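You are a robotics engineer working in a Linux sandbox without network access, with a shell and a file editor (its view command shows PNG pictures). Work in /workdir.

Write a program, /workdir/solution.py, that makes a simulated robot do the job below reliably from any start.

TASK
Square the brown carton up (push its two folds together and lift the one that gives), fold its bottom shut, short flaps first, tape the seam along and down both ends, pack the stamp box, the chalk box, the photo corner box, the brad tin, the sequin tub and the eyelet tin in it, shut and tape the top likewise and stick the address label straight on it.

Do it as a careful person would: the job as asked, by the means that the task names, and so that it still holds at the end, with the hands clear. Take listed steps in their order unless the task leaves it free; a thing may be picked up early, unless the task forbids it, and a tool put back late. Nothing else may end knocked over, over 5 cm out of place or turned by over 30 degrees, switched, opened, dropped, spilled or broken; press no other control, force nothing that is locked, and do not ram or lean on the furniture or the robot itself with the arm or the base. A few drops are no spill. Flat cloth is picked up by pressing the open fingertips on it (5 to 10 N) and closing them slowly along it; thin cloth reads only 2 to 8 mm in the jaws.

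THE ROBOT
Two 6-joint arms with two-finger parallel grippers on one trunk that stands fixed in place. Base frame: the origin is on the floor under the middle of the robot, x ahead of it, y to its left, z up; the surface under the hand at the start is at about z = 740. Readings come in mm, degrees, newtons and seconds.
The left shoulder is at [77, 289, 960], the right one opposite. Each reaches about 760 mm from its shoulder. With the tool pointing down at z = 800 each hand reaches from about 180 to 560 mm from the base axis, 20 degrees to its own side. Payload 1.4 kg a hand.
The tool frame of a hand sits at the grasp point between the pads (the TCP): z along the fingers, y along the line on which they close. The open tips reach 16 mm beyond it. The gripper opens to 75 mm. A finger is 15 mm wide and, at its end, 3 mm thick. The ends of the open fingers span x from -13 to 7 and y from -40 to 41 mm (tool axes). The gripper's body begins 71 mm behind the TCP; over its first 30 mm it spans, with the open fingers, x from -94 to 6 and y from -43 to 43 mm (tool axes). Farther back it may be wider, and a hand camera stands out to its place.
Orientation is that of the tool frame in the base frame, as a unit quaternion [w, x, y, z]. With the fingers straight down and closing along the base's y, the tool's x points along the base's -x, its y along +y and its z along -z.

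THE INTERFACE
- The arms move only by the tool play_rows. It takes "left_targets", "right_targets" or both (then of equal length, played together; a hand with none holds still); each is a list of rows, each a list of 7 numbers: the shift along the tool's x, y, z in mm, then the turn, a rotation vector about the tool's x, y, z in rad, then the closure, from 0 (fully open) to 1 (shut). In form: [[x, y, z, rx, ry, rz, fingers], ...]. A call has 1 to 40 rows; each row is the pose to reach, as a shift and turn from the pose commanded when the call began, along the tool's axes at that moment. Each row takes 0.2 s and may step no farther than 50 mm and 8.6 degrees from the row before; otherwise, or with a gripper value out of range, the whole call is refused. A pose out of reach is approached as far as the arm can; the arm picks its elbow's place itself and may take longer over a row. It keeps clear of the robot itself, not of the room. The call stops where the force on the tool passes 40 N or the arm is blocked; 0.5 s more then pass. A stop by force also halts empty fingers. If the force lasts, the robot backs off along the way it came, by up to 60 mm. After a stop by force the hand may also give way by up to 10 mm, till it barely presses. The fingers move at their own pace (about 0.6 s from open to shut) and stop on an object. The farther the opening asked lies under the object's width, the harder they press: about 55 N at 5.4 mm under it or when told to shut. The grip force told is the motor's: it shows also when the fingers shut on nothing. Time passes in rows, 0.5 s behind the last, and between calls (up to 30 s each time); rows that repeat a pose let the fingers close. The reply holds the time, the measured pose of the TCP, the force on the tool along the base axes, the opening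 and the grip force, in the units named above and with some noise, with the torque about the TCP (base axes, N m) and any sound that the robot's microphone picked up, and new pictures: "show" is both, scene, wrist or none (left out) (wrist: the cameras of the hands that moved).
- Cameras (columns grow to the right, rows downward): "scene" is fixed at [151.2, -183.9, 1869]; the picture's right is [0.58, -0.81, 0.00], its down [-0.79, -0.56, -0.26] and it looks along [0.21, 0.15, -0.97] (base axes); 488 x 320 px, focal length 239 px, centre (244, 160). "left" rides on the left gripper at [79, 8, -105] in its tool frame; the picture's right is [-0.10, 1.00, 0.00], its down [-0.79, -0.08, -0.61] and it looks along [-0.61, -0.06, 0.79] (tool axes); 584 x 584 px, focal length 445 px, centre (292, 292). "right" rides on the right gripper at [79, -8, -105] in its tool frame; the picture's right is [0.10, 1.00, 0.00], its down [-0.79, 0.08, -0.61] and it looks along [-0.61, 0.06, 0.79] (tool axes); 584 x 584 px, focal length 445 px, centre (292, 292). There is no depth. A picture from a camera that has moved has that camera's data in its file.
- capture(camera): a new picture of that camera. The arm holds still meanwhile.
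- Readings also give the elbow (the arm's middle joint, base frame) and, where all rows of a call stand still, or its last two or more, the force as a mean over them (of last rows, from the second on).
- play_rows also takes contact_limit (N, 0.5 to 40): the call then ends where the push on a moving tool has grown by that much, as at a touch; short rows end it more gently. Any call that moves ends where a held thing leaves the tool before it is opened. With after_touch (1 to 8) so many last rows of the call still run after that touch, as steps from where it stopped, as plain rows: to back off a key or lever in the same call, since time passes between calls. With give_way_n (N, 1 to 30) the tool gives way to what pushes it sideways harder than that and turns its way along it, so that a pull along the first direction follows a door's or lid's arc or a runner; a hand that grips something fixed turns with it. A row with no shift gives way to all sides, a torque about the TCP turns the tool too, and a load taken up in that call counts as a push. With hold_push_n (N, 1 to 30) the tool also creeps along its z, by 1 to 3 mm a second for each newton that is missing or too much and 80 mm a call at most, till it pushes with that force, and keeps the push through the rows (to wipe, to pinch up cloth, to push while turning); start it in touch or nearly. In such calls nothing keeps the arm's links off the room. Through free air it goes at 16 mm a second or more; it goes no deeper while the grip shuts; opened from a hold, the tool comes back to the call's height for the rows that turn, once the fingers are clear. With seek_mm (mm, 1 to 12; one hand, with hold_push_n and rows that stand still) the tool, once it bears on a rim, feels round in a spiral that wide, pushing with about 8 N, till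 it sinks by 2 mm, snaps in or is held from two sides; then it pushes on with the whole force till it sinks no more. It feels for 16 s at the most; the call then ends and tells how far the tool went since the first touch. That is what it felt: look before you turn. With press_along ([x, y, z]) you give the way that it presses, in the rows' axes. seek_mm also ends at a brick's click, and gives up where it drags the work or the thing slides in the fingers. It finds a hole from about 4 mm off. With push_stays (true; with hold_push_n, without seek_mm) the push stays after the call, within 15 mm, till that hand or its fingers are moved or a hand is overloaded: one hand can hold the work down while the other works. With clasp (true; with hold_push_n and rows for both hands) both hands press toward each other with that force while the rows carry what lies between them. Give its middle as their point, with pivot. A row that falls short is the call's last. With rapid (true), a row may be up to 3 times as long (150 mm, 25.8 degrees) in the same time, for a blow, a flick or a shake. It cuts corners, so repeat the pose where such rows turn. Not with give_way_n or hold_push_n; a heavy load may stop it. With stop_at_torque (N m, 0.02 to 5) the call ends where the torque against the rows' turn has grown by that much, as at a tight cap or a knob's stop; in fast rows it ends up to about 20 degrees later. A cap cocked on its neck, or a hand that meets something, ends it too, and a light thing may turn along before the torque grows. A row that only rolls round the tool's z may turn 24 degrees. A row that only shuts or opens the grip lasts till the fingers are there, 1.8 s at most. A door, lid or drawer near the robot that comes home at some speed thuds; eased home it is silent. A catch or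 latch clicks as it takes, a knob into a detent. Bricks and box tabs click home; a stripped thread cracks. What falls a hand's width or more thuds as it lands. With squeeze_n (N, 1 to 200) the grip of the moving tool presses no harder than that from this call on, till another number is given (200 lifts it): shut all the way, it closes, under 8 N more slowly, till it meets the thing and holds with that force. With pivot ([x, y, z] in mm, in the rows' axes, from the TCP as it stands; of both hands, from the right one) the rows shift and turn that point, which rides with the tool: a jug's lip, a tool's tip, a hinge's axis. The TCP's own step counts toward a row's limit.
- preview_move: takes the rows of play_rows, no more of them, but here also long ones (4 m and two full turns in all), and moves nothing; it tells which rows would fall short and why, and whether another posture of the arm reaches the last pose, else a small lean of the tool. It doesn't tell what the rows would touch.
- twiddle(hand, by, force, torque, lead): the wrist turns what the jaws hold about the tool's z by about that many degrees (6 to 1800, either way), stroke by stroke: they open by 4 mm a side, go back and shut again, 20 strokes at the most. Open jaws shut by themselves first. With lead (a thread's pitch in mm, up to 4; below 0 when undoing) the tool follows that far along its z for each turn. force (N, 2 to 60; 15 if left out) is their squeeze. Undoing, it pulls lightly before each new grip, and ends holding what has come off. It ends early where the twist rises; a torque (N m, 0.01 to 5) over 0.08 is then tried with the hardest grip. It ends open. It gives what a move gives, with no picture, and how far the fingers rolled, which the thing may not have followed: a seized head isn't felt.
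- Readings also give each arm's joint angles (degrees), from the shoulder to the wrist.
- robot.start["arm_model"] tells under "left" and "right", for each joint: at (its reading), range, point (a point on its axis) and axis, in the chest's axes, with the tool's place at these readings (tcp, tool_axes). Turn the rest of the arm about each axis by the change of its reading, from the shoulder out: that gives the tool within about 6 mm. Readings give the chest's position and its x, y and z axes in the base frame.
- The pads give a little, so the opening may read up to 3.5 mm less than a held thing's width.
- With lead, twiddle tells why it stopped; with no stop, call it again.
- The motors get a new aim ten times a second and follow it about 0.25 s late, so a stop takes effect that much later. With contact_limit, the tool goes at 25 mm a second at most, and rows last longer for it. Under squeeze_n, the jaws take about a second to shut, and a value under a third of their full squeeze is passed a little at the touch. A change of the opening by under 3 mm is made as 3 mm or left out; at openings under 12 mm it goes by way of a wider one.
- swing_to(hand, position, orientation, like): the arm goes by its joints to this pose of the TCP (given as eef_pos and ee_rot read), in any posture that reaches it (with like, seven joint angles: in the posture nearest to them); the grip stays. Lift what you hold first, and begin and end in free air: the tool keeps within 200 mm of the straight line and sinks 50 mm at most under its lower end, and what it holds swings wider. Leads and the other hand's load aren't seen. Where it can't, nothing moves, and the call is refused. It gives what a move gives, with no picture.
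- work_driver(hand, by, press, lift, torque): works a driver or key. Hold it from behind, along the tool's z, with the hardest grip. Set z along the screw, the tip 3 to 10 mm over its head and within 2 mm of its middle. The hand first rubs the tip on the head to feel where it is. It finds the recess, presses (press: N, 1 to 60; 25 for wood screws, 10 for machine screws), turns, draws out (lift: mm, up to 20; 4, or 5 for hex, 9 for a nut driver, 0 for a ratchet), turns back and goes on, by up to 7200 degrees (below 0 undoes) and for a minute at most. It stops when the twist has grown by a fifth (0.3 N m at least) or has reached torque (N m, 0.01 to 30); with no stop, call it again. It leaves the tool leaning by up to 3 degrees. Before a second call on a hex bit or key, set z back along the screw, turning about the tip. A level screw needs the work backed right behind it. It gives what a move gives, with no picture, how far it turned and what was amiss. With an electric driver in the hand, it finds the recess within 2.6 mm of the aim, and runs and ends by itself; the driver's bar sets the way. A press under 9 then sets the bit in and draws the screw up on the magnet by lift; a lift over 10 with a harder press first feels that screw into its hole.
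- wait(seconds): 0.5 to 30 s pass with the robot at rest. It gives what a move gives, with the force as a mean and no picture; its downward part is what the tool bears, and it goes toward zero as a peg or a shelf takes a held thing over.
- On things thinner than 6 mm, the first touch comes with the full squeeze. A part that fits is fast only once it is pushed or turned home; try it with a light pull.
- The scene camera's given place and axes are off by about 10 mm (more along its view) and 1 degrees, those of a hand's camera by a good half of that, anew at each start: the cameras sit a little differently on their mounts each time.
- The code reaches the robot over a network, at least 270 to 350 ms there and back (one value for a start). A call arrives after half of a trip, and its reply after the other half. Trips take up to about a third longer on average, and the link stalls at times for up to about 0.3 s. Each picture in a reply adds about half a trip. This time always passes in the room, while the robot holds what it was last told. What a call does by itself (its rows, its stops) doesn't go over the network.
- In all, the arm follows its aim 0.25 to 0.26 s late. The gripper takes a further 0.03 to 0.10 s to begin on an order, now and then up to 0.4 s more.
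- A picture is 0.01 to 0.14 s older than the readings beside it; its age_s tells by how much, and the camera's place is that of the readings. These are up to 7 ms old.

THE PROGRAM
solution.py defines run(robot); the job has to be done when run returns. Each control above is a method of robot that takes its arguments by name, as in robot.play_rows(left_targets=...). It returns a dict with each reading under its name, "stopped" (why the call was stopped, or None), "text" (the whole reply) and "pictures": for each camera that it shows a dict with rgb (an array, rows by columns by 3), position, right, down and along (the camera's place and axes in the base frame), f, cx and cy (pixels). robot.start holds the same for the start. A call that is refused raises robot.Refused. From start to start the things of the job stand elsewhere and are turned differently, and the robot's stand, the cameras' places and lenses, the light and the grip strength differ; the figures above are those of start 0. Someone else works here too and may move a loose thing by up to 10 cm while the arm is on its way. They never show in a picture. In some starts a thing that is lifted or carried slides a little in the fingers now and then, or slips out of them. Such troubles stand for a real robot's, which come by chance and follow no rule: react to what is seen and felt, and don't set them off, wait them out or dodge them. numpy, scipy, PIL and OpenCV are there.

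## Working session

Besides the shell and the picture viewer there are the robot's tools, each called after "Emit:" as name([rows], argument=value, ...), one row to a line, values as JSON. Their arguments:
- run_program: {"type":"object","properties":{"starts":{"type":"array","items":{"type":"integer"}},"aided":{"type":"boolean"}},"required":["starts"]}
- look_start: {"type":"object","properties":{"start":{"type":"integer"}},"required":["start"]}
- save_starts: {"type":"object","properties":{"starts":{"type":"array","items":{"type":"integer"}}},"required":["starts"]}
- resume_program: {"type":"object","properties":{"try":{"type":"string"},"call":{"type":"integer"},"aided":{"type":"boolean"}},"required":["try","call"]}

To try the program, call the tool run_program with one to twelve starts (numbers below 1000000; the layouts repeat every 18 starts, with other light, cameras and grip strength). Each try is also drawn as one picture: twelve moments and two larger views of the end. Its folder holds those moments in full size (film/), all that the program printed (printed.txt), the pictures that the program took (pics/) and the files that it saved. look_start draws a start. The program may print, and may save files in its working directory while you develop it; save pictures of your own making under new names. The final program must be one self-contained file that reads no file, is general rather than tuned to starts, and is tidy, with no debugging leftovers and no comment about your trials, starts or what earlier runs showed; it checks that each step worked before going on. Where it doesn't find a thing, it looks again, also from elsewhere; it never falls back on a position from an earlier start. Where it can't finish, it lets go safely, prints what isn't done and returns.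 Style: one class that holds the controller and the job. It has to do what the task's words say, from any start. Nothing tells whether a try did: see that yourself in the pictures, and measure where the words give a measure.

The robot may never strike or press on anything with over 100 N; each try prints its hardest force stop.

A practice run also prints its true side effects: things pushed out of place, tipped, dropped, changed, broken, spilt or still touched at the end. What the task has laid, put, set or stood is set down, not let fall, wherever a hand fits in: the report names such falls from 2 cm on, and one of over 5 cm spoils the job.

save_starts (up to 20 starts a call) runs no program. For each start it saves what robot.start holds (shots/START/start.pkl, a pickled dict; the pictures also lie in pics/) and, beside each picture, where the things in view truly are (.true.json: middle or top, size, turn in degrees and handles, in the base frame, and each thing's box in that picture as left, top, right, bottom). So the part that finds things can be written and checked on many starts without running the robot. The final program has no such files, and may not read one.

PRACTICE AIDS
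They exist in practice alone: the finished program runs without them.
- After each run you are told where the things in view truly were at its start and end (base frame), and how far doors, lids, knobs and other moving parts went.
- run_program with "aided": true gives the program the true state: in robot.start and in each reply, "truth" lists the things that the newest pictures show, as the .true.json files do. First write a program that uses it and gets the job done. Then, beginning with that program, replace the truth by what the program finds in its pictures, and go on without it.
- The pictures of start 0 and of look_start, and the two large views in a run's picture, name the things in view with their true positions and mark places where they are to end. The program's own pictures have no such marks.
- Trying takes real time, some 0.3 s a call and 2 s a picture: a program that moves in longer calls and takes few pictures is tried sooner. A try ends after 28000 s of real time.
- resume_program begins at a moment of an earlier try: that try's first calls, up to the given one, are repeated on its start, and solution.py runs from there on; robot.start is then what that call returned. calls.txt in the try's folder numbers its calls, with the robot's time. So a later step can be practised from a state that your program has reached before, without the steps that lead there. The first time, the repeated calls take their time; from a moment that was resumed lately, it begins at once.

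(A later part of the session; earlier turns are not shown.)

```bash
cd /workdir; ls src; grep -ln "def park_gun" src/*; cat src/j_*.py | head -330
```

```text
a_geometry.py
b_sight.py
c_things.py
d_motion.py
e_look.py
f_find.py
g_handle.py
h_carton.py
i_flaps.py
j_tape.py
k_pack.py
l_label.py
y_job.py
z_run.py
src/g_handle.py

    # ---------------------------------------------------------------- the tape

    def roller_aim(self, box, along, up, pitch, push=0.0, press=0.0):
        """The left hand's aim, by where the gun's roller is along a carton's seam and over its top."""
        seam, R = heading(box.yaw), turn(Z, box.yaw) @ turn(-Y, pitch) @ turn(X, -90) @ self.held["left"].axes.T
        return Aim(top_of(box) + along * seam + up * Z - R @ self.contact["left"], R, 1.0, push * seam - press * Z)

    @staticmethod
    def holding_aim(box, along, yaw, tilt, angle, push=0.0, off=0.0):
        """The right hand's aim, by the fold of the long flap under its outer finger; once that is shut, its fingers straddle the seam."""
        aim = flap_aim(box, 3, angle, down(box.yaw + yaw, tilt), 66, off + 2, push)
        return aim._replace(p=aim.p + turn(Z, box.yaw) @ vec(along, 16, 0), grip=0.4)

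    @staticmethod
    def bracing_aim(box, out, push=0.0):
        """The right hand's aim for bracing the near end."""
        seam, R = heading(box.yaw), down(box.yaw + 45, 55)
        return Aim(tip_at(top_of(box) - (114 + out) * seam - 40 * Z, R), R, 1.0, push * seam)

    def pushing(self, hand, aim, blocks):
        """For an aim: the arm's room, its balls as it stands and as it is commanded, and the share of the push that it can give."""
        arm = self.arm[hand]
        q, reach = inverse(arm, aim.p, aim.R)
        lag = lag_limit(q) * np.sign(torques(arm, q, self.contact[hand], aim.push))
        command = self.lead(hand, q, lag, aim.push)
        balls = arm_balls(arm, q, np.vstack([hand_balls(aim.grip), self.held[hand].balls]))
        led = arm_balls(RATED[hand], command, hand_balls(aim.grip))
        room = min(2 * reach, 2 * joint_room(command), gap_to_robot(arm, balls), gap_to_robot(RATED[hand], led), gap_to_blocks(balls, blocks))
        return room, balls, led, self.give(hand, q, lag, aim.push)[0]

    @staticmethod
    def room_beside(own, other):
        """The room of one pushing arm beside another."""
        return min(own[0], gap_between(own[1], other[1]) - 10, gap_between(own[2], other[2]) - 20)

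    def plan_taping(self, starts, leeway):
        """The carton's place, within a leeway of some starts; where and how the right hand holds it; the gun's first pitch; and their room."""
        blocks, homes = self.obstacles(("box",)), [gun_block(*self.gun_home)] if leeway and self.box.lower[1] > 45 else []
        armed = copy(self)
        armed.held, armed.contact, armed.blocks = dict(self.held), dict(self.contact), {}
        armed.hold_gun(vec(-25, 0, -9), down(180).T)

        def score(x):
            box, pitch = self.box._replace(x=x[0], y=x[1], yaw=x[2]), x[6]
            holder, bracer = (self.pushing("right", aim, blocks) for aim in (self.holding_aim(box, *x[3:6], 90, 17), self.bracing_aim(box, 24)))
            rooms = [25, holder[0], bracer[0], 50 * holder[3] - 22, self.table_room("box", plan_of(box), homes, 45)]
            near = (-145, -46, pitch), (-124, -46, pitch, 6.5), (-114, 16, pitch, 2.5), (-80, 12, pitch, 0, 7)
            far = (120, 10, -147, 0, 5), (126, -15, -147, -6), (126, -46, -147, -6), (150, -46, -122)
            for right, steps in ((holder, near), (bracer, far)):
                rooms += [self.room_beside(armed.pushing("left", armed.roller_aim(box, *step), blocks), right) for step in steps]
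            awkward = np.maximum([abs(x[4]) - 55, x[3] - 80, 15 - x[3], x[5] - 62, -88 - pitch, pitch + 70], 0).sum()
            return min(rooms) - awkward - 0.03 * (x[3] + np.linalg.norm(x[:3] - self.work_place(22)))
        spread = (leeway, 1.5 * leeway, 0.4 * leeway, 20, 12, 8, 6)
        best, room = best_climb(score, [(*start, 45, 45, 50, -80) for start in starts], spread, self.random, 18, 25)
        return best[:3], best[3:6], best[6], room

    def choose_taping_place(self):
        self.taping_place = self.plan_taping([self.work_place(yaw) + shift for yaw, shift in ((20, 0), (32, 40 * X), (36, 50 * Y))], 22)[0]

    def hold_flaps(self, *hold):
        """Presses both long flaps shut, the left one ahead, and leaves the right hand on them, which also holds the carton still."""
        holder, blocks = partial(self.holding_aim, self.box, *hold), self.obstacles(("box",))

        def presser(lean, angle, push=0.0, off=0.0):
            aim = flap_aim(self.box, 1, angle, down(self.box.yaw + lean[0], lean[1], -35), 58, off, push)
            return aim._replace(p=aim.p + lean[2] * heading(self.box.yaw))
        steps = [((47, 0, 25), (47, 0, 25)), ((49,), (49,)), ((72, 3), (60, 3)), ((92, 5), (76, 5)), ((92, 5), (90, 9)), ((90,), (90, 17)), ((80, 0, 60), (90, 17))]
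        theirs = [self.pushing("right", holder(*step), blocks) for _, step in steps]
        options = [(0.2 * (abs(yaw) + abs(tilt - 25)), (yaw, tilt, along)) for yaw in range(-45, 46, 15) for tilt in range(-5, 56, 10) for along in (-90, -50, 90)]
        lean = roomiest(options, lambda lean: (self.room_beside(self.pushing("left", presser(lean, *step), blocks), right)
                                               for (step, _), right in zip(steps, theirs)))[0]
        stages = [(presser(lean, *left), holder(*right)) for left, right in steps]
        self.begin(stages[0])
        self.both(stages[1], speed=50, rest=2, exact=True)
        self.both(*stages[2:5], speed=40, rest=3)
        self.both(*stages[5:], speed=60, rest=3)
        self.inspect(self.box._replace(upper=SHUT))
        _, across, up = (self.touch_point("right") - top_of(self.box)) @ turn(Z, self.box.yaw)
        if abs(across) > 13 or up > 9:
            raise Trouble("the flaps are not held down")

    def roller(self):
        """Where the gun's roller is: along and across the seam, and over the carton's top."""
        return (self.touch_point("left") - top_of(self.box)) @ turn(Z, self.box.yaw)

    def roll(self, free, along, up, *how, helper=None):
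        """Rolls the gun a step on; what the roller misses in the free directions is made up in the next step."""
        aim = self.roller_aim(self.box, along, up, *how)
        ways = {"left": [aim._replace(p=aim.p + turn(Z, self.box.yaw) @ (free * self.steering))]}
        self.move({**ways, "right": [helper]} if helper else ways, speed=35, rest=2)
        self.steering = np.clip(free * (self.steering + 0.8 * (vec(along, 0, up) - self.roller())), -25, 25)

    def follow_near_end(self, push):
        """Notes how far the roller has pushed the carton along."""
        pushed = self.roller()[0] + 126 - 0.7 * push
        if pushed > 28:
            raise Trouble("the roller has slipped off the near wall")
        x, y, _ = self.box[:3] + pushed * heading(self.box.yaw)
        self.set_box(self.box._replace(x=x, y=y))

    def start_tape(self, pitch):
        """Presses the roller on the near wall till the tape is heard to take; it does only on the seam, and the gun may droop in the fingers."""
        gun = self.held["left"]
        for droop in (4, 13, -5, 21):
            self.contact["left"], self.steering = gun.origin + gun.axes @ (ROLLER - droop * Z), np.zeros(3)
            self.go("left", self.roller_aim(self.box, -137, -44, pitch), speed=40, rest=3, exact=True)
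            self.roll(Y + Z, -131, -44, pitch)
            for up, push in ((-44, 3), (-44, 5), (-43, 6.5), (-39, 6.5)):
                self.roll(Y + Z, -124, up, pitch, push)
                if self.heard("rip"):
                    self.follow_near_end(push)
                    return push
            self.follow_near_end(push)
            self.go("left", self.roller_aim(self.box, -128, -44, pitch), self.roller_aim(self.box, -143, -44, pitch), speed=40)
        raise Trouble("the tape does not stick")

    def tape_near_end(self, pitch):
        """Sticks the tape's end on the near wall and rolls it up and over the edge; then the right hand lets the flaps go."""
        self.travel("left", *self.roller_aim(self.box, -145, -44, pitch)[:3])
        push = max(5.5, self.start_tape(pitch))
        for up in (-32, -18, -6):
            self.roll(Y, -123, up, pitch, push)
        if self.roller()[2] < -6:
            self.follow_near_end(push)
        for along, up in ((-121, 4), (-121, 10), (-121, 16), (-118, 19), (-114, 20), (-110, 20)):
            self.roll(Y, along, up, pitch, 2.5)
            if self.roller()[0] > -113 and self.roller()[2] > 4:
                break
        self.roll(Y, -105, 12, pitch, 1, 5, helper=Aim(push=-12 * Z))
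        if self.roller()[0] < -114:
            raise Trouble("the roller does not get over the edge")
        self.roll(X + Y, -80, 12, pitch, 0, 7, helper=Aim(push=-8 * Z))
        self.go("right", Aim(push=-5 * Z), *[Aim(self.aim["right"].p + up * Z, push=NO_PUSH) for up in (6, 106)], speed=60, rest=3)
        self.rest("right")

    def tape_top(self):
        """Rolls along the seam, leaning the gun ever farther so that its blade clears the far edge, till the roller drops over it."""
        silent = 0
        for along in range(-60, 81, 20):
            self.roll(X + Y, along, 12, np.interp(along, (-60, 80), (-92, -142)), 0, 7)
            silent = 0 if self.heard("rip") else silent + 1
            if silent > 1 or self.roller()[2] < -6:
                raise Trouble("the tape does not run out along the seam")
        self.travel("right", *self.bracing_aim(self.box, 22)[:3])
        for along in (94, 104, 110, 116, 121, 126, 131, 136):
            self.roll(X + Y, along, 10, -147, 0, 4.5)
            if self.roller()[2] < 2:
                return

    def tape_far_end(self):
        """Rolls down the far wall against the right hand's brace, and tips the blade into the tape."""
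        brace = partial(self.bracing_aim, self.box)
        self.steering = np.zeros(3)
        self.roll(Y, 126, -10, -147, -3, helper=brace(0, 3))
        self.roll(Y + Z, 124, -12, -147, -6.5, helper=brace(0, 6.5))
        for up in (-23, -34, -44):
            self.roll(Y + Z, 124, up, -147, -6.5)
        self.roll(Y + Z, 124, -45, -147, -3.5, helper=brace(0, 3.5))
        for pitch in range(-142, -100, 5):
            self.roll(Y + Z, 124, -45, pitch, -3.5)
            if self.heard("snap"):
                break
        self.both(*[(self.roller_aim(self.box, 124 + out, -45, pitch), brace(out)) for out in (0, 25)], speed=60)

    def is_taped(self):
        """Whether the seam, and the walls for 36 mm under its ends, are seen to be covered with tape."""
        way = np.r_[-150:-122:4, -104:105:4, 126:151:4]
        down_wall, R = np.maximum(np.abs(way) - 114, 0), turn(Z, self.box.yaw)
        points = top_of(self.box) + np.outer(np.clip(way, -114, 114), R[:, 0]) - np.outer(down_wall, Z)
        normals = np.where(down_wall[:, None] > 0, np.outer(np.sign(way), R[:, 0]), Z)
        sights = [("right", points[0], 300, self.box.yaw + 20, 50), ("left", points[-1], 280, self.box.yaw - 125, 40)]
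        views, contrast = [self.look(*sight) for sight in sights], np.full(len(way), -np.inf)
        for view in views:
            a, b, c, d = (self.redness_at(view, points + across * R[:, 1], normals) for across in (-42, -8, 8, 42))
            contrast = np.fmax(contrast, np.minimum(b, c) - np.fmin(a, d))
        return np.sum(np.isfinite(contrast) & (contrast < 4.5)) <= 2 and np.mean(contrast >= 4.5) > 0.7

    def tape_seam(self):
        """Tapes the seam in one pass. After a failed pass the gun is taken anew and the carton is put back in its place."""
        if "gun" not in self.blocks or self.box.upper[1] > 89:
            self.doubts = None
            self.set_box(self.box._replace(upper=HALF_SHUT))
            if "gun" not in self.blocks:
                self.park_gun()
            self.doubts = [self.box._replace(upper=SHUT)]
            self.inspect(self.box, *self.doubts)
            if self.box.upper[1] > 89 and self.is_taped():
                return
        self.set_box(facing(self.box, self.taping_place[2]))
        place, hold, pitch, room = self.plan_taping([self.box[:3]], 0)
        if np.any(np.abs(place - self.taping_place) > ((25, 25, 8) if room > -4 else (4, 4, 2))):
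            self.turn_over(Y, np.zeros(3), self.taping_place, 0)
            place, hold, pitch, room = self.plan_taping([self.box[:3]], 0)
        if room < -10:
            raise Trouble("there is no room for taping")
        self.set_box(self.box._replace(upper=HALF_SHUT))
        self.doubts = [self.box._replace(upper=SHUT)]
        self.hold_flaps(*hold)
        self.doubts = None
        self.take_gun(True)
        self.tape_near_end(pitch)
        self.tape_top()
        self.tape_far_end()
        self.rest("right")
        self.lay_gun(self.parking_place())
        self.inspect()
        if not self.is_taped():
            raise Trouble("the tape has a gap")
```

View /workdir/runs/142_start117/film.png

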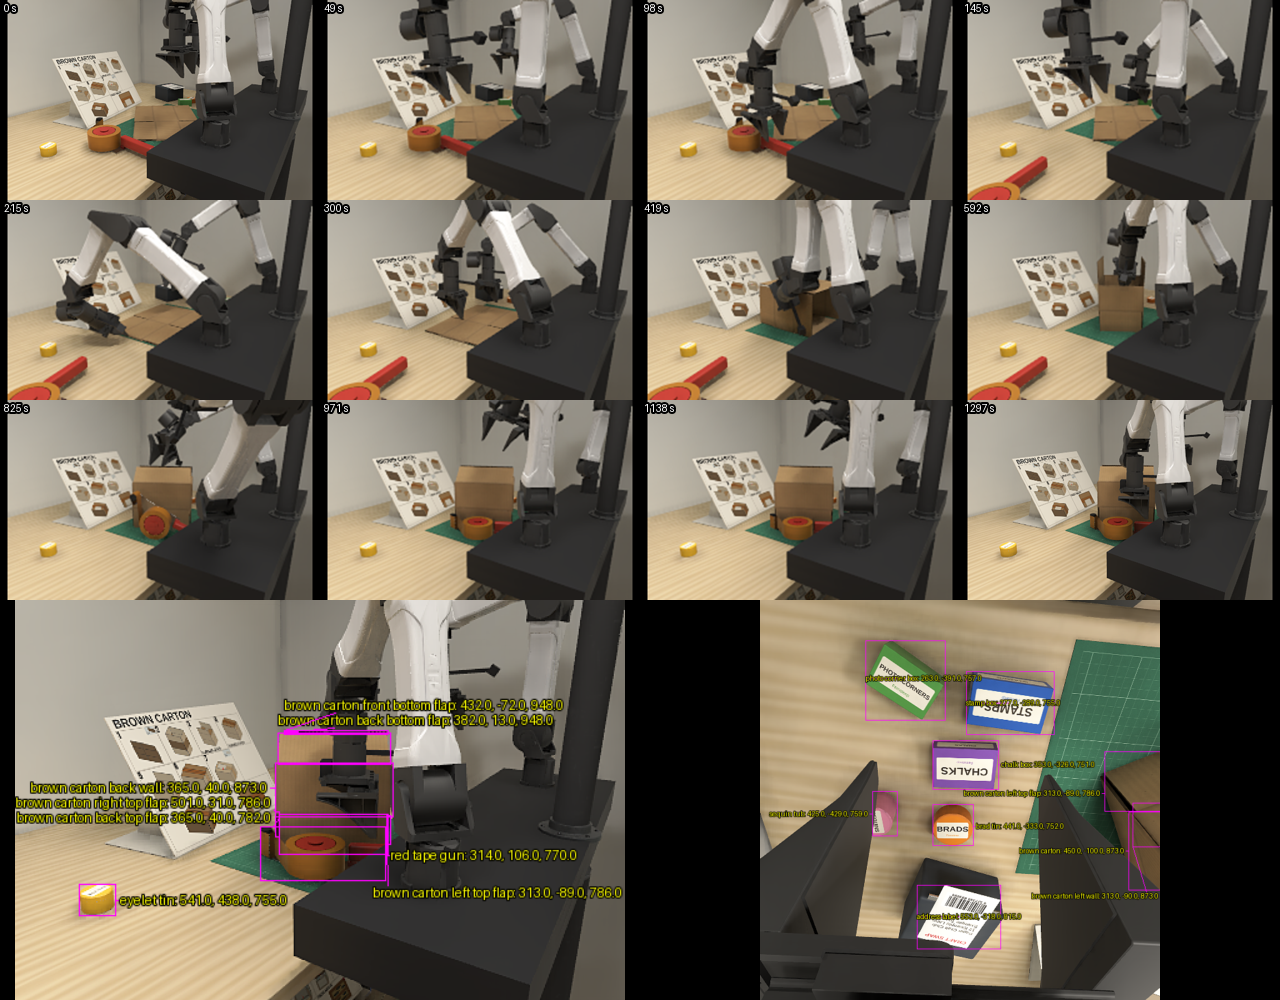

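View /workdir/runs/142_start109/film.png

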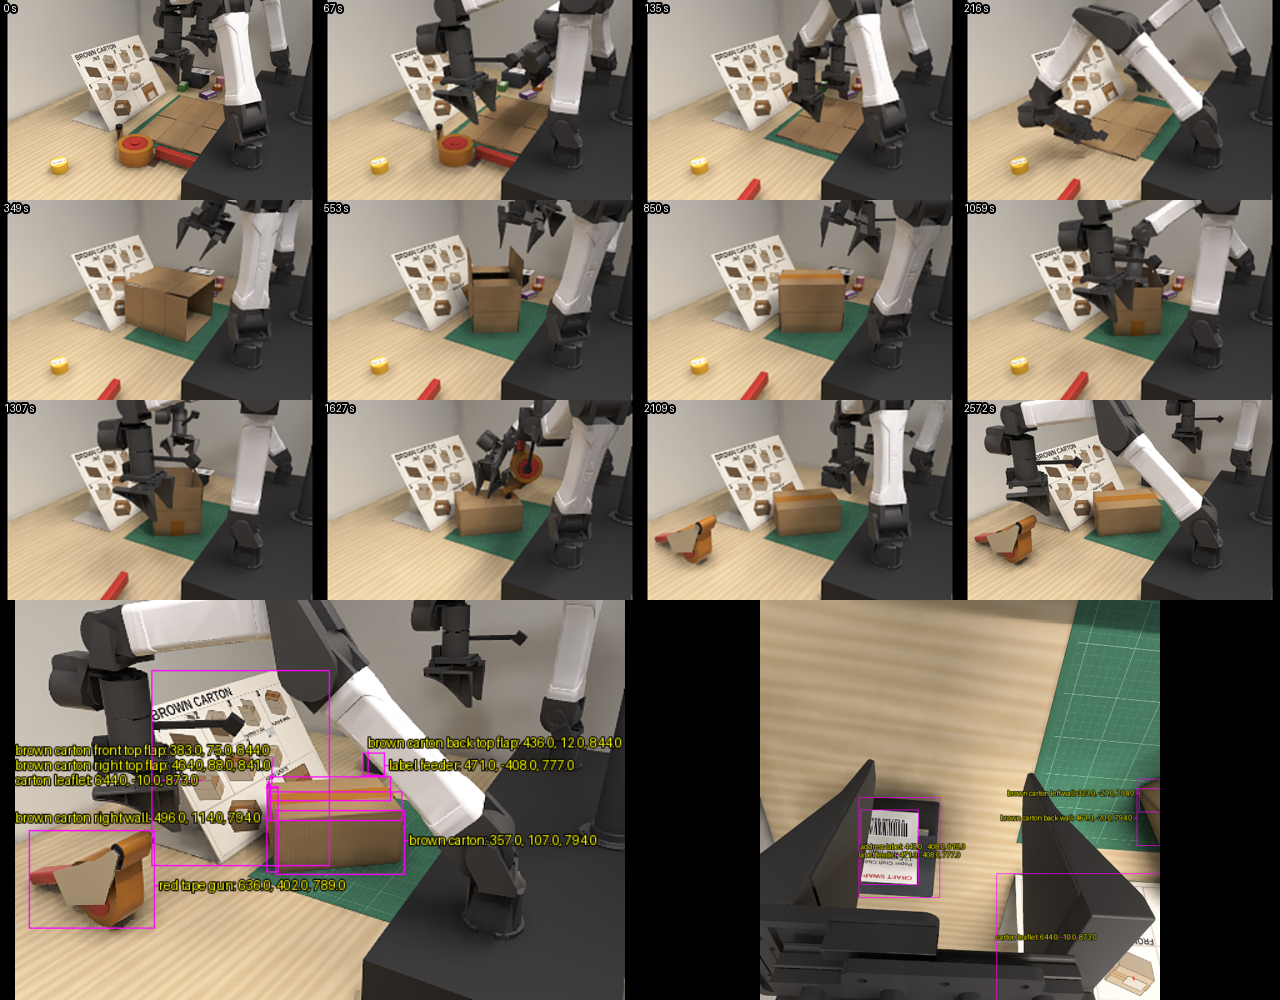

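```bash
cd /workdir; cat src/g_handle.py; sed -n 44,56p src/c_things.py; grep -n "def gun_block" -A16 src/*.py | sed 's/^src\/[a-z_]*.py-[0-9]*-//'
```

```text
    # ------------------------------------------------------- taking and putting

    def hold(self, hand, name, origin, axes, balls, weight, centre):
        """Notes what a hand holds, from the thing's own frame in the tool frame and its balls and weight in that frame."""
        self.held[hand] = Held(name, self.width(hand), origin, axes, moved(balls, origin, axes), weight, origin + axes @ centre)
        self.blocks.pop(name, None)

    def carrier(self, name):
        return next((hand for hand in HANDS if self.held[hand].name == name), None)

    def approach(self, name, plan, grip):
        """Brings open fingers round a thing. The plan gives the hand and its pose; it is made anew where the thing is seen to have moved."""
        if name not in self.blocks:
            self.search(name)
        for _ in range(4):
            (hand, p, R), before = plan(), self.blocks[name]
            self.rest(OTHER[hand])
            self.travel(hand, p + 70 * Z, R, grip)
            if not self.find(name, [self.snap(hand)]):
                self.search(name)
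            now = self.blocks[name]
            shift, twist = (now.centre - before.centre) * [1, 1, 0], wrap(yaw_of(now) - yaw_of(before), 180)
            if np.linalg.norm(shift) < 8 and abs(twist) < 6 and np.linalg.norm(self.aim[hand].p - p - 70 * Z) < 1:
                p, R = before.centre + shift + turn(Z, twist) @ (p - before.centre), turn(Z, twist) @ R
                for up in (45, 25, 0, 0):
                    self.go(hand, Aim(p + up * Z, R), speed=55, rest=3, exact=True)
                    if up == 0 and np.linalg.norm(self.miss(hand)) < 7:
                        return hand
                raise Trouble(f"the fingers do not get round the {name}")
        raise Trouble(f"the {name} does not stay in its place")

    def seize(self, hand, name, width, force):
        self.grip(hand, 1.0, squeeze_n=force)
        if not -7 < self.width(hand) - width < 4:
            raise Trouble(f"the {name} is not between the fingers")

    def release(self, hand, grip):
        self.held[hand], self.contact[hand] = NOTHING, FINGERTIP
        self.grip(hand, grip, squeeze_n=200)

    # The items.

    @staticmethod
    def item_grasp(name, centre, yaw, tilt):
        item, R = ITEMS[name], down(yaw, tilt)
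        pads = centre + (item.size[2] / 2 - 12) * Z + (8 * np.tan(np.radians(tilt)) - item.behind) * heading(yaw)
        return pads - 12 * R[:, 2], R

    def grasp_rooms(self, hand, name):
        """A function of an item's middle and the tool's yaw and tilt that yields the room on the way down to it."""
        grip = opening(ITEMS[name].size[1] + 24)
        room, over_table = self.room(hand, grip, (name, "table"), True), self.room(hand, grip, (name,), True)

        def rooms(*grasp):
            p, R = self.item_grasp(name, *grasp)
            yield over_table(p, R) + 10
            yield from (room(p + up * Z, R) for up in (0, 70, 35))
        return rooms

    def plan_grasp(self, name, block):
        """The hand, yaw and tilt for taking an item, as near as can be to the tilt that packs it level; and their room."""
        rooms = {hand: self.grasp_rooms(hand, name) for hand in ITEMS[name].hands}
        yaws = range(-180, 180, 10) if is_round(name) else (yaw_of(block), yaw_of(block) + 180)
        options = [(0.25 * abs(tilt - ITEMS[name].tilt) + 6 * (SIDE[hand] * (block.centre[1] - 100) < 0), (hand, yaw, tilt))
                   for hand in rooms for yaw in yaws for tilt in range(-12, 61, 3)]
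        return roomiest(options, lambda grasp: rooms[grasp[0]](block.centre, *grasp[1:]), 14)

    def table_room(self, name, block, spaces=(), slack=0.0):
        """How clear a thing that lay like that would be of the others, of some spaces and, with some slack, of the table's edge."""
        rim, others = footprint_balls(block), [block for key, block in self.blocks.items() if not key.startswith((name, "table"))]
        return min(gap_to_blocks(rim, stacked([*others, *spaces])), rim[:, 0].min() - self.mat[0] + EDGE_BEFORE_MAT + slack)

    def make_way(self, name):
        """Sets aside the nearest of an item's neighbours that a hand can take, and tells whether there was one."""
        block = self.blocks[name]
        apart = {other: np.linalg.norm(self.blocks[other].centre - block.centre) for other in ITEMS if other in self.blocks and other != name}
        for other in sorted(apart, key=apart.get):
            if apart[other] < 190 and not self.is_packed(other) and self.plan_grasp(other, self.blocks[other])[1] > 8:
                self.set_aside(other, block._replace(half=vec(170, 170, 50)))
                return True
        return False

    def shift_item(self, name):
        """Drags an item under two fingertips to a place where the fingers can get round it, if possible not up the mat's edge."""
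        block, grip = self.blocks[name], opening(14)
        mat = Block(vec(*self.mat[:2], TABLE), turn(Z, self.mat[2]), vec(*MAT_HALF - 8, 50))
        edges = [mat] if gap_to_blocks(footprint_balls(block), stacked([mat])) > 0 else []
        rooms = {hand: self.room(hand, grip, (name,), True) for hand in HANDS}
        shifted = lambda shift: block._replace(centre=block.centre + shift)

        def aim(yaw, tilt, shift, push=NO_PUSH):
            return Aim(tip_at(block.centre + block.half[2] * Z + shift, down(yaw, tilt)), down(yaw, tilt), grip, push)

        def plan_press(shift):
            options = [(0.1 * abs(tilt), (hand, yaw, tilt)) for hand in HANDS for yaw in range(-120, 121, 20) for tilt in range(-40, 46, 5)]
            return roomiest(options, lambda way: (rooms[way[0]](*aim(*way[1:], at)) for at in (0, shift, 45 * Z, shift + 45 * Z)), 14)

        def shift_rooms(spaces, shift):
            yield from (self.table_room(name, shifted(part * shift), spaces) + 12 * (1 - part) for part in (1, 0.7, 0.4))
            yield self.plan_grasp(name, shifted(shift))[1]
            yield plan_press(shift)[1]
        options = [(0.04 * length, length * heading(way)) for length in (45, 70, 100, 130) for way in range(0, 360, 20)]
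        shift, room = roomiest(options, partial(shift_rooms, edges), 14)
        if room < 1:
            if self.make_way(name):
                return
            shift, room = roomiest(options, partial(shift_rooms, []), 14)
        if room < 1:
            raise Trouble(f"the {name} is out of reach")
        hand, *lean = plan_press(shift)[0]
        self.rest(OTHER[hand])
        self.travel(hand, *aim(*lean, 45 * Z)[:3])
        self.go(hand, aim(*lean, 4 * Z), aim(*lean, 0, -3 * Z), speed=60, exact=True)
        self.go(hand, *[aim(*lean, part * shift, unit(shift) - 3 * Z) for part in (0.2, 1)], speed=40, rest=2)
        self.go(hand, aim(*lean, shift), aim(*lean, shift + 45 * Z), speed=80)
        self.blocks[name] = shifted(shift)
        self.search(name)

    def reach_for(self, name):
        """The hand, yaw and tilt for taking an item, which is first dragged clear where it must be or where two grasps have failed."""
        if name not in self.blocks:
            self.search(name)
        for _ in range(5):
            grasp, room = self.plan_grasp(name, self.blocks[name])
            if room > 3 and self.grasps < 3:
                return grasp
            self.grasps = 0
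            self.shift_item(name)
        raise Trouble(f"the {name} is out of reach")

    def take_item(self, name):
        """Lifts an item, and gives the hand and its tilt."""
        def plan():
            hand, *lean = self.reach_for(name)
            return hand, *self.item_grasp(name, self.blocks[name].centre, *lean)
        hand, width = self.carrier(name), ITEMS[name].size[1]
        if not hand:
            self.grasps += 1
            hand = self.approach(name, plan, opening(width + 24))
            self.seize(hand, name, width, 25)
            self.grasps = 0
            p, R = self.pose(hand)
            axes = R.T @ frame(Z, cross(R[:, 1], Z))
            self.hold(hand, name, (self.blocks[name].centre - p) @ R * [1, 0, 1], axes, item_balls(name), 0.6, np.zeros(3))
            self.go(hand, Aim(self.aim[hand].p + 70 * Z), speed=100)
        return hand, np.degrees(np.arcsin(self.held[hand].axes[2, 0]))

    def set_item_down(self, hand, place, yaw, tilt):
        """Lowers the held item, as level as the room allows, to a place on the table or on the carton's floor."""
        self.rest(OTHER[hand])
        held = self.held[hand]
        size = ITEMS[held.name].size
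        grip = opening(size[1] + 8)
        room = self.room(hand, grip, ("table",))

        def lowest(x):
            R = down(yaw + x[0], x[1], x[2])
            height = abs(x[3]) + 6 - ((held.balls[:, :3] - held.origin) @ R[2]).min()
            return place + vec(x[4], x[5], height) - R @ held.origin, R, height - size[2] / 2

        def merit(x):
            p, R, fall = lowest(x)
            return min(room(p, R), 7) - 0.2 * fall - 0.4 * max(0, fall - 16) - 0.3 * np.hypot(*x[4:]) - (0.02 if is_round(held.name) else 0.15) * abs(x[0])
        best = best_climb(merit, [(0, tilt, side, 8, 0, 0) for side in (0, -22, 22)], (6, 6, 8, 5, 4, 4), self.random, 18)[0]
        way, last = [lowest(best)[:2]], np.r_[lowest(best)[0][:2], best[:3]]
        while way[-1][0][2] < place[2] + (70 if place[2] < MAT_TOP + 1 else 225):
            pose = lambda x: (vec(*x[:2], way[-1][0][2] + 25), down(yaw + x[2], *x[3:]))
            last = climb(lambda x: min(room(*pose(x)), 25) - 0.012 * ((x - last) ** 2).sum(), last, (4, 4, 3, 4, 4), self.random, 8)[0]
            way.append(pose(last))
        if min(room(*pose) for pose in way) < -1:
            raise Trouble(f"there is no room for the {held.name}")
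        self.travel(hand, *way[-1], speed=150)
        for i in range(len(way) - 2, -1, -2):
            self.go(hand, *way[max(i - 1, 0):i + 1][::-1], speed=60, rest=3, exact=True)
            if np.linalg.norm(self.miss(hand)) > 14:
                raise Trouble(f"the {held.name} is caught on its way down")
        self.blocks[held.name] = Block(place + vec(*best[4:], size[2] / 2), turn(Z, yaw + best[0]), size / 2)
        self.release(hand, grip)
        self.go(hand, *way[1:], speed=80)

    def set_aside(self, name, *spaces):
        """Puts an item on a free place outside the working space and any others, from which it can be taken with a tilt nearer to that for packing."""
        hand, tilt = self.take_item(name)
        item, rooms, spaces = ITEMS[name], self.grasp_rooms(hand, name), [*spaces, *self.working_space()]

        def place_rooms(next_tilt, option):
            centre, yaw = option
            yield self.table_room(name, Block(centre, turn(Z, yaw), item.size / 2), spaces) / 2.5
            yield from rooms(centre, yaw, tilt)
            yield from rooms(centre, yaw, next_tilt)
        places = cuboid(range(220, 740, 20), SIDE[hand] * np.arange(230, 720, 20), (TABLE + item.size[2] / 2,))
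        options = [(0.01 * abs(abs(centre[1]) - 330), (centre, yaw)) for centre in places for yaw in range(-120, 121, 30)]
        for leeway in (0, 10, 22, 90):
            (centre, yaw), room = roomiest(options, partial(place_rooms, np.clip(tilt, item.tilt - leeway, item.tilt + leeway)), 14)
            if room > 2:
                return self.set_item_down(hand, vec(*centre[:2], TABLE), yaw, tilt)
        raise Trouble(f"there is no free place for the {name}")

    def working_space(self):
        """The strip of table on which the carton is worked; while it is flat, also its way there and the room for bracing it."""
        space = [Block(vec(500, 55, TABLE), np.eye(3), vec(400, 245, 50))]
        if self.box.skew < 45:
            space.append(Block(vec(self.squaring_place()[0], 300, TABLE), np.eye(3), vec(110, 55, 50)))
            space += [Block(vec(x, y, TABLE), turn(Z, yaw), vec(200, 145, 50)) for x, y, yaw in np.linspace(self.box[:3], self.squaring_place(), 5)]
        return space

    def clear_away(self, name):
        if name not in self.blocks or gap_to_blocks(footprint_balls(self.blocks[name]), stacked(self.working_space())) < 0:
            self.set_aside(name)

    # The tape gun. For taping the hand holds it reversed, with the camera over the roll.

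    @staticmethod
    def gun_grasp(place, reverse):
        R = turn(Z, place[2])
        return vec(*place[:2], GUN_HEIGHT) + R @ (vec(25, 0, -9) if reverse else vec(15, 0, -8)), R @ down(180 * reverse)

    def take_gun(self, *reversals):
        """Lifts the gun, the first of some ways round for which there is room."""
        def plan():
            room = self.room("left", 0.2, ("gun", "table"), True)
            grasps = [self.gun_grasp(gun_place(self.blocks["gun"]), reverse) for reverse in reversals]
            return "left", *max(grasps, key=lambda grasp: min(5, room(*grasp), room(grasp[0] + 70 * Z, grasp[1])))
        if not self.carrier("gun"):
            self.approach("gun", plan, 0.2)
            self.seize("left", "gun", 20, 200)
            place, (p, R) = gun_place(self.blocks["gun"]), self.pose("left")
            self.hold_gun((vec(*place[:2], GUN_HEIGHT) - p) @ R * [1, 0, 1], down(180 * (R[:, 0] @ heading(place[2]) > 0)).T)
            self.go("left", Aim(self.aim["left"].p + 70 * Z), speed=100)

    def hold_gun(self, origin, axes):
        self.hold("left", "gun", origin, axes, GUN_BALLS, *GUN_WEIGHT)
        self.contact["left"] = origin + axes @ ROLLER

    def lay_gun(self, place):
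        held = self.held["left"]
        R = turn(Z, place[2]) @ held.axes.T
        p = vec(*place[:2], GUN_HEIGHT) - R @ held.origin
        self.travel("left", p + 50 * Z, R, speed=150)
        self.go("left", Aim(p + 2 * Z), speed=60, exact=True)
        self.held["left"] = held._replace(weight=0.0)
        self.go("left", Aim(p - 2 * Z), speed=40)
        self.blocks["gun"] = gun_block(*place)
        self.release("left", 0.2)
        self.go("left", Aim(p + 70 * Z), speed=100)

    def parking_place(self):
        """A free place beside the working space where the left hand can take the gun either way round."""
        room = self.room("left", 0.2, ("gun", "table"), True)

        def rooms(place):
            yield from (room(p + up * Z, R) for p, R in (self.gun_grasp(place, way) for way in (True, False)) for up in (0, 70))
            yield self.table_room("gun", gun_block(*place), self.working_space()) / 2.5 + 6
        places = cuboid(range(260, 500, 10), range(400, 560, 15), range(70, 131, 10))
        return roomiest([(0.02 * np.linalg.norm(place - [330, 450, 90]), place) for place in places], rooms, 25)[0]

    def park_gun(self):
        self.take_gun(False, True)
        self.lay_gun(self.parking_place())

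    def return_gun(self):
        """Lays the gun where it was found, or as near to that as there is room."""
        self.take_gun(False)
        room = self.room("left", 0.2, ("table",), True)

        def rooms(place):
            yield from (room(p + up * Z, R) for p, R in [self.gun_grasp(place, False)] for up in (0, 70))
            yield self.table_room("gun", gun_block(*place), slack=30) + 8
        shifts = cuboid(range(-20, 21, 10), range(-20, 21, 10), (-5, 0, 5))
        self.lay_gun(roomiest([(0.2 * np.linalg.norm(shift * [1, 1, 3]), self.gun_home + shift) for shift in shifts], rooms, 15)[0])
    return np.array([(x, y, z, 6) for x, y in rim for z in (-half[2], half[2])])


# The tape gun's own frame has its origin in the handle's middle; it lies on its side, with x toward the roller.
GUN_HEIGHT = TABLE + 29
ROLL, ROLLER, GUN_MIDDLE = vec(130, 27, 0), vec(235, -32.5, 0), vec(93.5, 18, 0)
GUN_PARTS = [cuboid((-59, 69), (-10, 10), (-15, 15)), drum(*ROLL[:2], 37, 24, 26)]
GUN_BALLS = np.array([(x, 0, 0, 20) for x in (-45, -15, 15, 45)]
                     + [(*(ROLL + 30 * heading(a))[:2], z, 27) for a in range(0, 360, 45) for z in (-8, 8)]
                     + [(x, y, z, r) for x, y, r in ((235, -32.5, 14), (222, -15, 11), (205, -12, 18)) for z in (-17, 0, 17)])
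GUN_WEIGHT = (4.5, vec(90, 12, 0))

LABEL_HALF, FEEDER_HALF = vec(57, 38), vec(59, 60, 37.5)
src/c_things.py:139:def gun_block(x, y, yaw):
    return Block(vec(x, y, GUN_HEIGHT) + turn(Z, yaw) @ GUN_MIDDLE, turn(Z, yaw), vec(154, 63, 29))


def gun_place(block):
    return vec(*(block.centre - block.axes @ GUN_MIDDLE)[:2], yaw_of(block))


def footprint_balls(block):
    """Points along the rim of a block that lies flat, at the height of the table."""
    rim = [(a, b, 0) for a, b in cuboid(np.linspace(-1, 1, 9), np.linspace(-1, 1, 9)) if max(abs(a), abs(b)) == 1]
    return np.array([(x, y, TABLE + 10, 0) for x, y, _ in block.centre + (rim * block.half) @ block.axes.T])
```

```bash
cd /workdir; sed -n 1,29p src/f_find.py; sed -n 58,125p src/f_find.py; sed -n 1,33p src/e_look.py; sed -n 60,125p src/e_look.py
```

```text
    # ---------------------------------------------------------- finding things

    def find_leaflet(self, views):
        face = lambda place: [corners(leaflet_block(*place))[:4]]
        place, quality = self.fit(views, face, [(self.mat[0] + 280, self.mat[1], 0)], (35, 45, 7), ["paper"], ("leaflet",))
        self.blocks["leaflet"] = leaflet_block(*place)
        return quality > 0.5

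    def find_gun(self, views):
        """Finds the gun about where it was, or, given several views, by the red hub of its roll."""
        colours, ignore = ["red"], ("gun",)
        searches = [([gun_place(self.blocks["gun"])], (8, 8, 4), 60)] if "gun" in self.blocks else []
        if len(views) > 1:
            roll = vec(*self.spot(views, colours, GUN_HEIGHT + 25, 75, ignore), 0)
            searches.append(([(*(roll - turn(Z, yaw) @ ROLL)[:2], yaw) for yaw in range(0, 360, 45)], (20, 20, 10), 260))
        for starts, spread, leeway in searches:
            place, quality = self.fit(views, lambda at: placed(GUN_PARTS, *at, GUN_HEIGHT), starts, spread, colours, ignore, leeway)
            if quality > 0.5:
                self.blocks["gun"] = gun_block(*place)
                return True
        return False

    def find_item(self, name, views):
        """Finds an item where most of its colour is seen, or about where it was."""
        colour, size = ITEMS[name][:2]
        places = [self.spot(views, [colour], TABLE + size[2] / 2, size[0], (name,))] + ([self.blocks[name].centre[:2]] if name in self.blocks else [])
        if is_round(name):
            solid, yaws, spread = drum(0, 0, size[0] / 2, 0, size[2]), [()], (12, 12)

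    def look_for(self, name):
        """Whether a thing is found where it was last seen, or else anywhere on the table."""
        places = [vec(x, y, TABLE) for y in (-350, 400, 0) for x in (300, 550)]
        last = self.blocks[name].centre if name in self.blocks else self.drop
        if last is not None:
            places = [last] + sorted(places, key=lambda place: np.linalg.norm(place - last))
        for place in places:
            hand, views = min(HANDS, key=lambda hand: (self.busy(hand), -SIDE[hand] * place[1])), []
            bearing = np.degrees(np.arctan2(*(place - self.arm[hand].base)[1::-1]))
            for swing in (-25, 25):
                with suppress(NoWay):
                    views.append(self.look(hand, place, 330, bearing + swing, 60))
            if views and self.find(name, views):
                return True
        return False

    def search(self, name):
        if not self.look_for(name):
            raise Trouble(f"the {name} is not found")

    def find_things(self):
        views = self.survey()
        self.calibrate(views)
        for name in [name for name in ("leaflet", "feeder", "gun", *ITEMS) if not self.find(name, views)]:
            self.search(name)
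        self.gun_home = gun_place(self.blocks["gun"])

    def fit_box(self, views, guess, widely):
        """The carton that fits the views best, starting from a guess, and how well it does."""
        loose = (guess.upper != 0) & (guess.upper < 30)
        start, spread = [*guess[:3], guess.skew, *guess.upper[loose]], [12, 12, 4, 5] + [8] * loose.sum()

        def box(x):
            upper = guess.upper.copy()
            upper[loose] = x[4:]
            return guess._replace(x=x[0], y=x[1], yaw=x[2], skew=x[3], upper=upper)
        starts = [start]
        if widely:
            middle = self.spot(views, ["card"], middle_of(guess)[2], 250, ("box",))
            starts, spread = [[*middle, guess.yaw + a, *start[3:]] for a in (0, -45, 45)], 3 * np.array(spread)
        best, quality = self.fit(views, lambda x: carton_parts(box(x)), starts, spread, ["card", "tape"], ("box", *ITEMS))
        return box(best), quality

    def inspect(self, *guesses):
        """Looks at the carton from both sides, and if need be from more; it is as it was, or like one of the guesses, best the first."""
        guesses, views = guesses or (self.box,), []
        hands = [hand for hand in HANDS if not self.busy(hand)]
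        for azimuth, elevation in ((50, 55), (15, 50), (85, 50)):
            for hand in hands:
                self.face(hand, middle_of(guesses[0]), 430, -SIDE[hand] * azimuth, elevation)
            views += [self.snap(hand) for hand in hands]
            fits = []
            for widely in (False, True) if len(views) > 1 else ():
                fits += [self.fit_box(views, guess, widely) for guess in guesses]
                box, quality = max(fits, key=lambda found: found[1] + 0.012 * (found is fits[0]))
                if quality > (0.9 if widely else 0.955):
                    return self.set_box(box)
        raise Trouble("the carton is not as it should be")

    # ------------------------------------------------------------------- sight

    def snap(self, hand):
        picture = self.note(self.robot.capture(camera=hand))["pictures"][hand]
        if hand not in self.mount:
            p, R = self.read_pose(hand)
            axes = np.column_stack([picture["right"], picture["down"], picture["along"]])
            self.mount[hand] = (np.array(picture["position"]) - p) @ R, R.T @ axes
        lens = picture["f"], picture["cx"], picture["cy"]
        return View(hand, self.links(hand), np.asarray(picture["rgb"]), lens, self.body(OTHER[hand]), {})

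    def camera(self, view):
        p, R = forward(self.arm[view.hand], view.q)[:2]
        offset, axes = self.mount[view.hand]
        return p + R @ offset, R @ axes

    def face(self, hand, target, distance, azimuth, elevation):
        """Points a hand's camera at a target, as nearly from the wished direction as the room allows."""
        room, offset = self.room(hand, 0.0), self.mount[hand][0]

        def pose(x):
            ray = turn(Z, x[0]) @ vec(cos(x[1]), 0, -sin(x[1]))
            R = turn(ray, x[3]) @ down(x[0], 61 - x[1])
            return target - x[2] * ray - R @ offset, R

        def score(x):
            return min(room(*pose(x)), 35) - 0.3 * np.hypot(x[0] - azimuth, x[1] - elevation) - 0.05 * np.hypot(x[2] - distance, x[3])
        for swing in (0, 15, -15):
            with suppress(NoWay):
                return self.travel(hand, *pose(climb(score, (azimuth + swing, elevation, distance, 0), (20, 15, 30, 30), self.random, 15)[0]), 0.0)
        raise NoWay(f"the {hand} camera cannot be turned to {np.round(target)}")

        return np.where(shown, ndimage.map_coordinates(red, where, order=0, cval=np.nan), np.nan)

    def unhidden(self, view, rays, ignore):
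        """Which rays of a view meet neither the robot nor a known thing other than those to ignore."""
        eye = self.camera(view)[0]
        blocks = [b for name, b in self.blocks.items() if not name.startswith(ignore + ("table", "wall"))] + ROBOT_BLOCKS[:1]
        balls = view.other[:, :3] - eye
        distance = np.linalg.norm(balls, axis=1)
        past_arm = rays @ balls.T < np.sqrt(np.maximum(distance ** 2 - (view.other[:, 3] + 8) ** 2, 0))
        return (outside(rays, eye, [corners(block) for block in blocks]) > 0.004) & (past_arm.all(axis=1) | ("arm" in ignore))

    def footprint(self, views, colours, height, ignore):
        """Where the pixels of some colours lie if they are at a height, and the area that each stands for."""
        points, areas = [], []
        for view in views:
            eye, axes = self.camera(view)
            pixels = np.argwhere((self.mask(view, colours) & ~self.blind[view.hand])[::3, ::3])[:, ::-1] * 3.0
            rays = rays_of(view, pixels) @ axes.T
            rays = rays[(rays[:, 2] < -0.3) & self.unhidden(view, rays, ignore)]
            distance = (height - eye[2]) / rays[:, 2]
            points.append((eye + rays * distance[:, None])[:, :2])
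            areas.append((3 * distance / view.lens[0]) ** 2)
        return np.vstack(points), np.concatenate(areas)

    def spot(self, views, colours, height, size, ignore):
        """The place on the table where the views show most of some colours within a patch of that size."""
        points, areas = self.footprint(views, colours, height, ignore)
        cells = np.arange(self.mat[0] - EDGE_BEFORE_MAT - 10, 850, 8.0), np.arange(self.mat[1] - WALL_BESIDE_MAT, 900, 8.0)
        votes = ndimage.gaussian_filter(np.histogram2d(*points.T, cells, weights=areas)[0], size / 24, mode="constant")
        return vec(*(edges[i] + 4 for edges, i in zip(cells, np.unravel_index(np.argmax(votes), votes.shape))))

    def evidence(self, view, parts, leeway, colours, ignore):
        """Rays round some parts with how much each speaks for the thing, and rays along the border of its colours.

        Paper is judged only against the table, since the room behind it is white too.
        """
        eye, axes = self.camera(view)
        mask = ndimage.binary_opening(ndimage.binary_closing(self.mask(view, colours), iterations=2))
        grid = np.argwhere(~self.blind[view.hand][::3, ::3])[:, ::-1] * 3
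        slack = leeway / np.linalg.norm(np.vstack(parts).mean(axis=0) - eye)

        def nearby(pixels):
            rays = rays_of(view, pixels) @ axes.T
            keep = outside(rays, eye, [np.vstack(parts)]) < slack
            if "paper" in colours:
                keep &= rays[:, 2] * (self.mat[0] + EDGE_BEYOND_MAT - eye[0]) < rays[:, 0] * (TABLE - eye[2])
            keep[keep] = self.unhidden(view, rays[keep], ignore)
            return pixels[keep], rays[keep]
        pixels, rays = nearby(grid)
        some = self.random.permutation(len(rays))[:2000]
        u, v = pixels[some].T
        bare = self.mask(view, [name for name in ("wood", "mat") if name not in colours])
        votes = np.where(mask[v, u], 1, np.where(bare[v, u], -1, np.where(self.mask(view, ["glare"])[v, u], 0, -0.2)))
        edge = nearby(border(view.rgb, mask, ~self.blind[view.hand], 1500, self.random)[0])[1][:300]
        return eye, rays[some], votes * np.sqrt(len(rays) / max(len(some), 1)), edge

    def fit(self, views, shape, starts, spread, colours, ignore, leeway=25.0):
        """Fits the outline of a shape, a function from parameters to convex parts, to the views.

        Gives the parameters, and how well the outline and the colours agree, from 0 to 1.
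        """
        seen = [self.evidence(view, shape(starts[0]), leeway + 2 * spread[0], colours, ignore) for view in views]
        seen = sorted(seen, key=lambda sight: -np.maximum(sight[2], 0).sum())[:5]

        def overlap(x):
            parts, strangeness = shape(x), (((x - np.array(starts)) / spread) ** 2).sum(axis=1).min()
```

```bash
cd /workdir; grep -l "held thing left" runs/1[1-4]*/printed.txt | while read f; do echo "$f: $(grep 'held thing left' $f | grep -v TEXT | cut -c1-75 | tr '\n' '|')"; done | tail -24; sed -n 120,135p src/e_look.py >/dev/null; sed -n 125,150p src/e_look.py; grep -n "def has_dropped" -A8 src/*.py | sed 's/^src\/[a-z_]*.py-[0-9]*-//'; grep -n "self.drop" src/*.py; cat dev/dev2.py | sed -n 1,39p | cut -c1-220
```

```text
runs/123_start13/printed.txt: In stick_label, a move was stopped (stopped in row 6 (right hand): the held|
runs/123_start3/printed.txt: In tape_seam, a move was stopped (stopped in row 22 (left hand): the held t|
runs/131_start65/printed.txt: In tape_seam, a move was stopped (stopped in row 6 (left hand): the held th|
runs/131_start67/printed.txt: In tape_seam, a move was stopped (stopped in row 23 (left hand): the held t|
runs/140_start106/printed.txt: In pack, a move was stopped (stopped in row 5 (right hand): the held thing |
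runs/141_start69/printed.txt: 
runs/142_start109/printed.txt: In tape_seam, a move was stopped (stopped in row 29 (left hand): the held t|
runs/142_start117/printed.txt: In tape_seam, a move was stopped (stopped in row 26 (left hand): the held t|
            parts, strangeness = shape(x), (((x - np.array(starts)) / spread) ** 2).sum(axis=1).min()
            return sum(votes @ np.clip(0.5 - 100 * outside(rays, eye, parts), 0, 1) for eye, rays, votes, _ in seen) - strangeness

        def misses(x):
            parts = shape(x)
            return np.concatenate([445 * outside(edge, eye, parts) for eye, _, _, edge in seen])
        best = best_climb(overlap, starts, spread, self.random, 4 + 2 * len(spread), 25)[0]
        best = settle(misses, best, np.array(spread) / 10, (4, 3, 2, 1.5, 1.5))
        beyond = np.concatenate([outside(rays, eye, shape(best)) * np.linalg.norm(shape(best)[0][0] - eye) for eye, rays, _, _ in seen])
        votes = np.concatenate([sight[2] for sight in seen])
        right, wrong = votes[(votes > 0) & (beyond < 1)], votes[np.where(votes > 0, (beyond > 1) & (beyond < leeway), beyond < -1)]
        return best, right.sum() / (right.sum() + np.abs(wrong).sum() + 20)

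    # ------------------------------------------------------------- calibration

    def survey(self):
        """Views of the whole table from postures that turn every joint, with the hands high above it."""
        self.blocks["unknown near"] = Block(vec(500, 0, 800), np.eye(3), vec(400, 900, 60))
        self.blocks["unknown far"] = Block(vec(750, 0, 900), np.eye(3), vec(200, 900, 150))
        outer, inner = sorted(HANDS, key=lambda hand: -SIDE[hand] * self.aim[hand].p[1])
        views = []
        self.rest(outer)
        for hand in (inner, outer):
            postures = np.radians(SURVEY_POSTURES) * ([-1, 1, 1, 1, -1, -1] if hand == "left" else 1)
            poses = [forward(RATED[hand], q)[:2] for q in postures]
            poses += [(vec(x, SIDE[hand] * y, z), down(SIDE[hand] * yaw, tilt)) for x, y, z, yaw, tilt in SURVEY_SIDES]
src/d_motion.py:103:    def has_dropped(self, hand):
        return self.width(hand) < self.held[hand].width - 8

    def heard(self, sound):
        return any(sound in line for line in self.reading["text"].splitlines() if line.startswith("heard"))

    def note(self, reply):
        self.reading.update(reply)
        return reply
src/d_motion.py:57:        self.doubts, self.grasps, self.wariness, self.drop = None, 0, 0.0, None
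src/f_find.py:62:        last = self.blocks[name].centre if name in self.blocks else self.drop
src/y_job.py:20:                self.held[hand], self.drop = NOTHING, vec(*self.pose(hand)[0][:2], TABLE)

import pickle, time, traceback
np.set_printoptions(precision=1,suppress=True,linewidth=170)
A=vec
TUPLES={'Held':Held,'Aim':Aim,'Block':Block,'Arm':Arm,'Carton':Carton,'View':View}
def plain(o):
    if isinstance(o,tuple) and hasattr(o,'_fields'):return ('#',type(o).__name__,[({} if f=='masks' else plain(x)) for f,x in zip(o._fields,o)])
    if isinstance(o,dict):return {k:plain(v) for k,v in o.items()}
    if isinstance(o,(list,tuple)):return type(o)(plain(x) for x in o)
    return o
def rich(o):
    if isinstance(o,tuple) and len(o)==3 and isinstance(o[0],str) and o[0]=='#':return TUPLES[o[1]](*[rich(x) for x in o[2]])
    if isinstance(o,dict):return {k:rich(v) for k,v in o.items()}
    if isinstance(o,(list,tuple)):return type(o)(rich(x) for x in o)
    return o
def dump(j,full=False):return pickle.dumps(plain({k:v for k,v in j.__dict__.items() if k not in('robot','reading') and (full or k!='blind')}))
class Logged:
    def __init__(s,robot):s.r=robot;s.start=robot.start;s.Refused=robot.Refused;s.log=[('start',{},robot.start)];s.n=0;s.states={};s.fits=[];s.views=[];s.T={}
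    def __getattr__(s,name):
        f=getattr(s.r,name)
        def call(**kw):
            s.snap();r=f(**kw);s.n+=1;s.log.append((name,kw,{k:v for k,v in r.items() if k!='pictures'}))
            for t in r.get('truth',[]):s.T[t['name'].replace('brown carton ','').replace('brown ','')]=dict(t,n=s.n)
            ex=[l for l in r['text'].split('\n') if not l.startswith(('stops so far','time','left_','right_','chest','left joints','right joints','pictures'))]
            if ex and name!='capture':print('  TEXT',s.n,' | '.join(ex)[:200])
            return r
        return call
    def snap(s):s.states[s.key()]=dump(s.j)
    def key(s):r=s.j.reading;return (round(r['time'],1),)+tuple(np.round(r['left_eef_pos']))+tuple(np.round(r['right_eef_pos']))
    def save(s):
        s.snap();pickle.dump((s.states,{h:np.packbits(b) for h,b in s.j.blind.items()}),open('states2.pkl','wb'));pickle.dump(dict(log=s.log,views=s.views),open('log.pkl','wb'))
def restore(j,state,blind):
    j.__dict__.update(rich(pickle.loads(state)));j.blind={h:np.unpackbits(b)[:584*584].reshape(584,584)>0 for h,b in blind.items()}
_snap=Job.snap
def snap(j,hand):
    v=_snap(j,hand)
    if isinstance(j.robot,Logged):j.robot.views.append((j.robot.n,plain(v),dump(j),j.reading.get('truth')))
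    return v
Job.snap=snap
```

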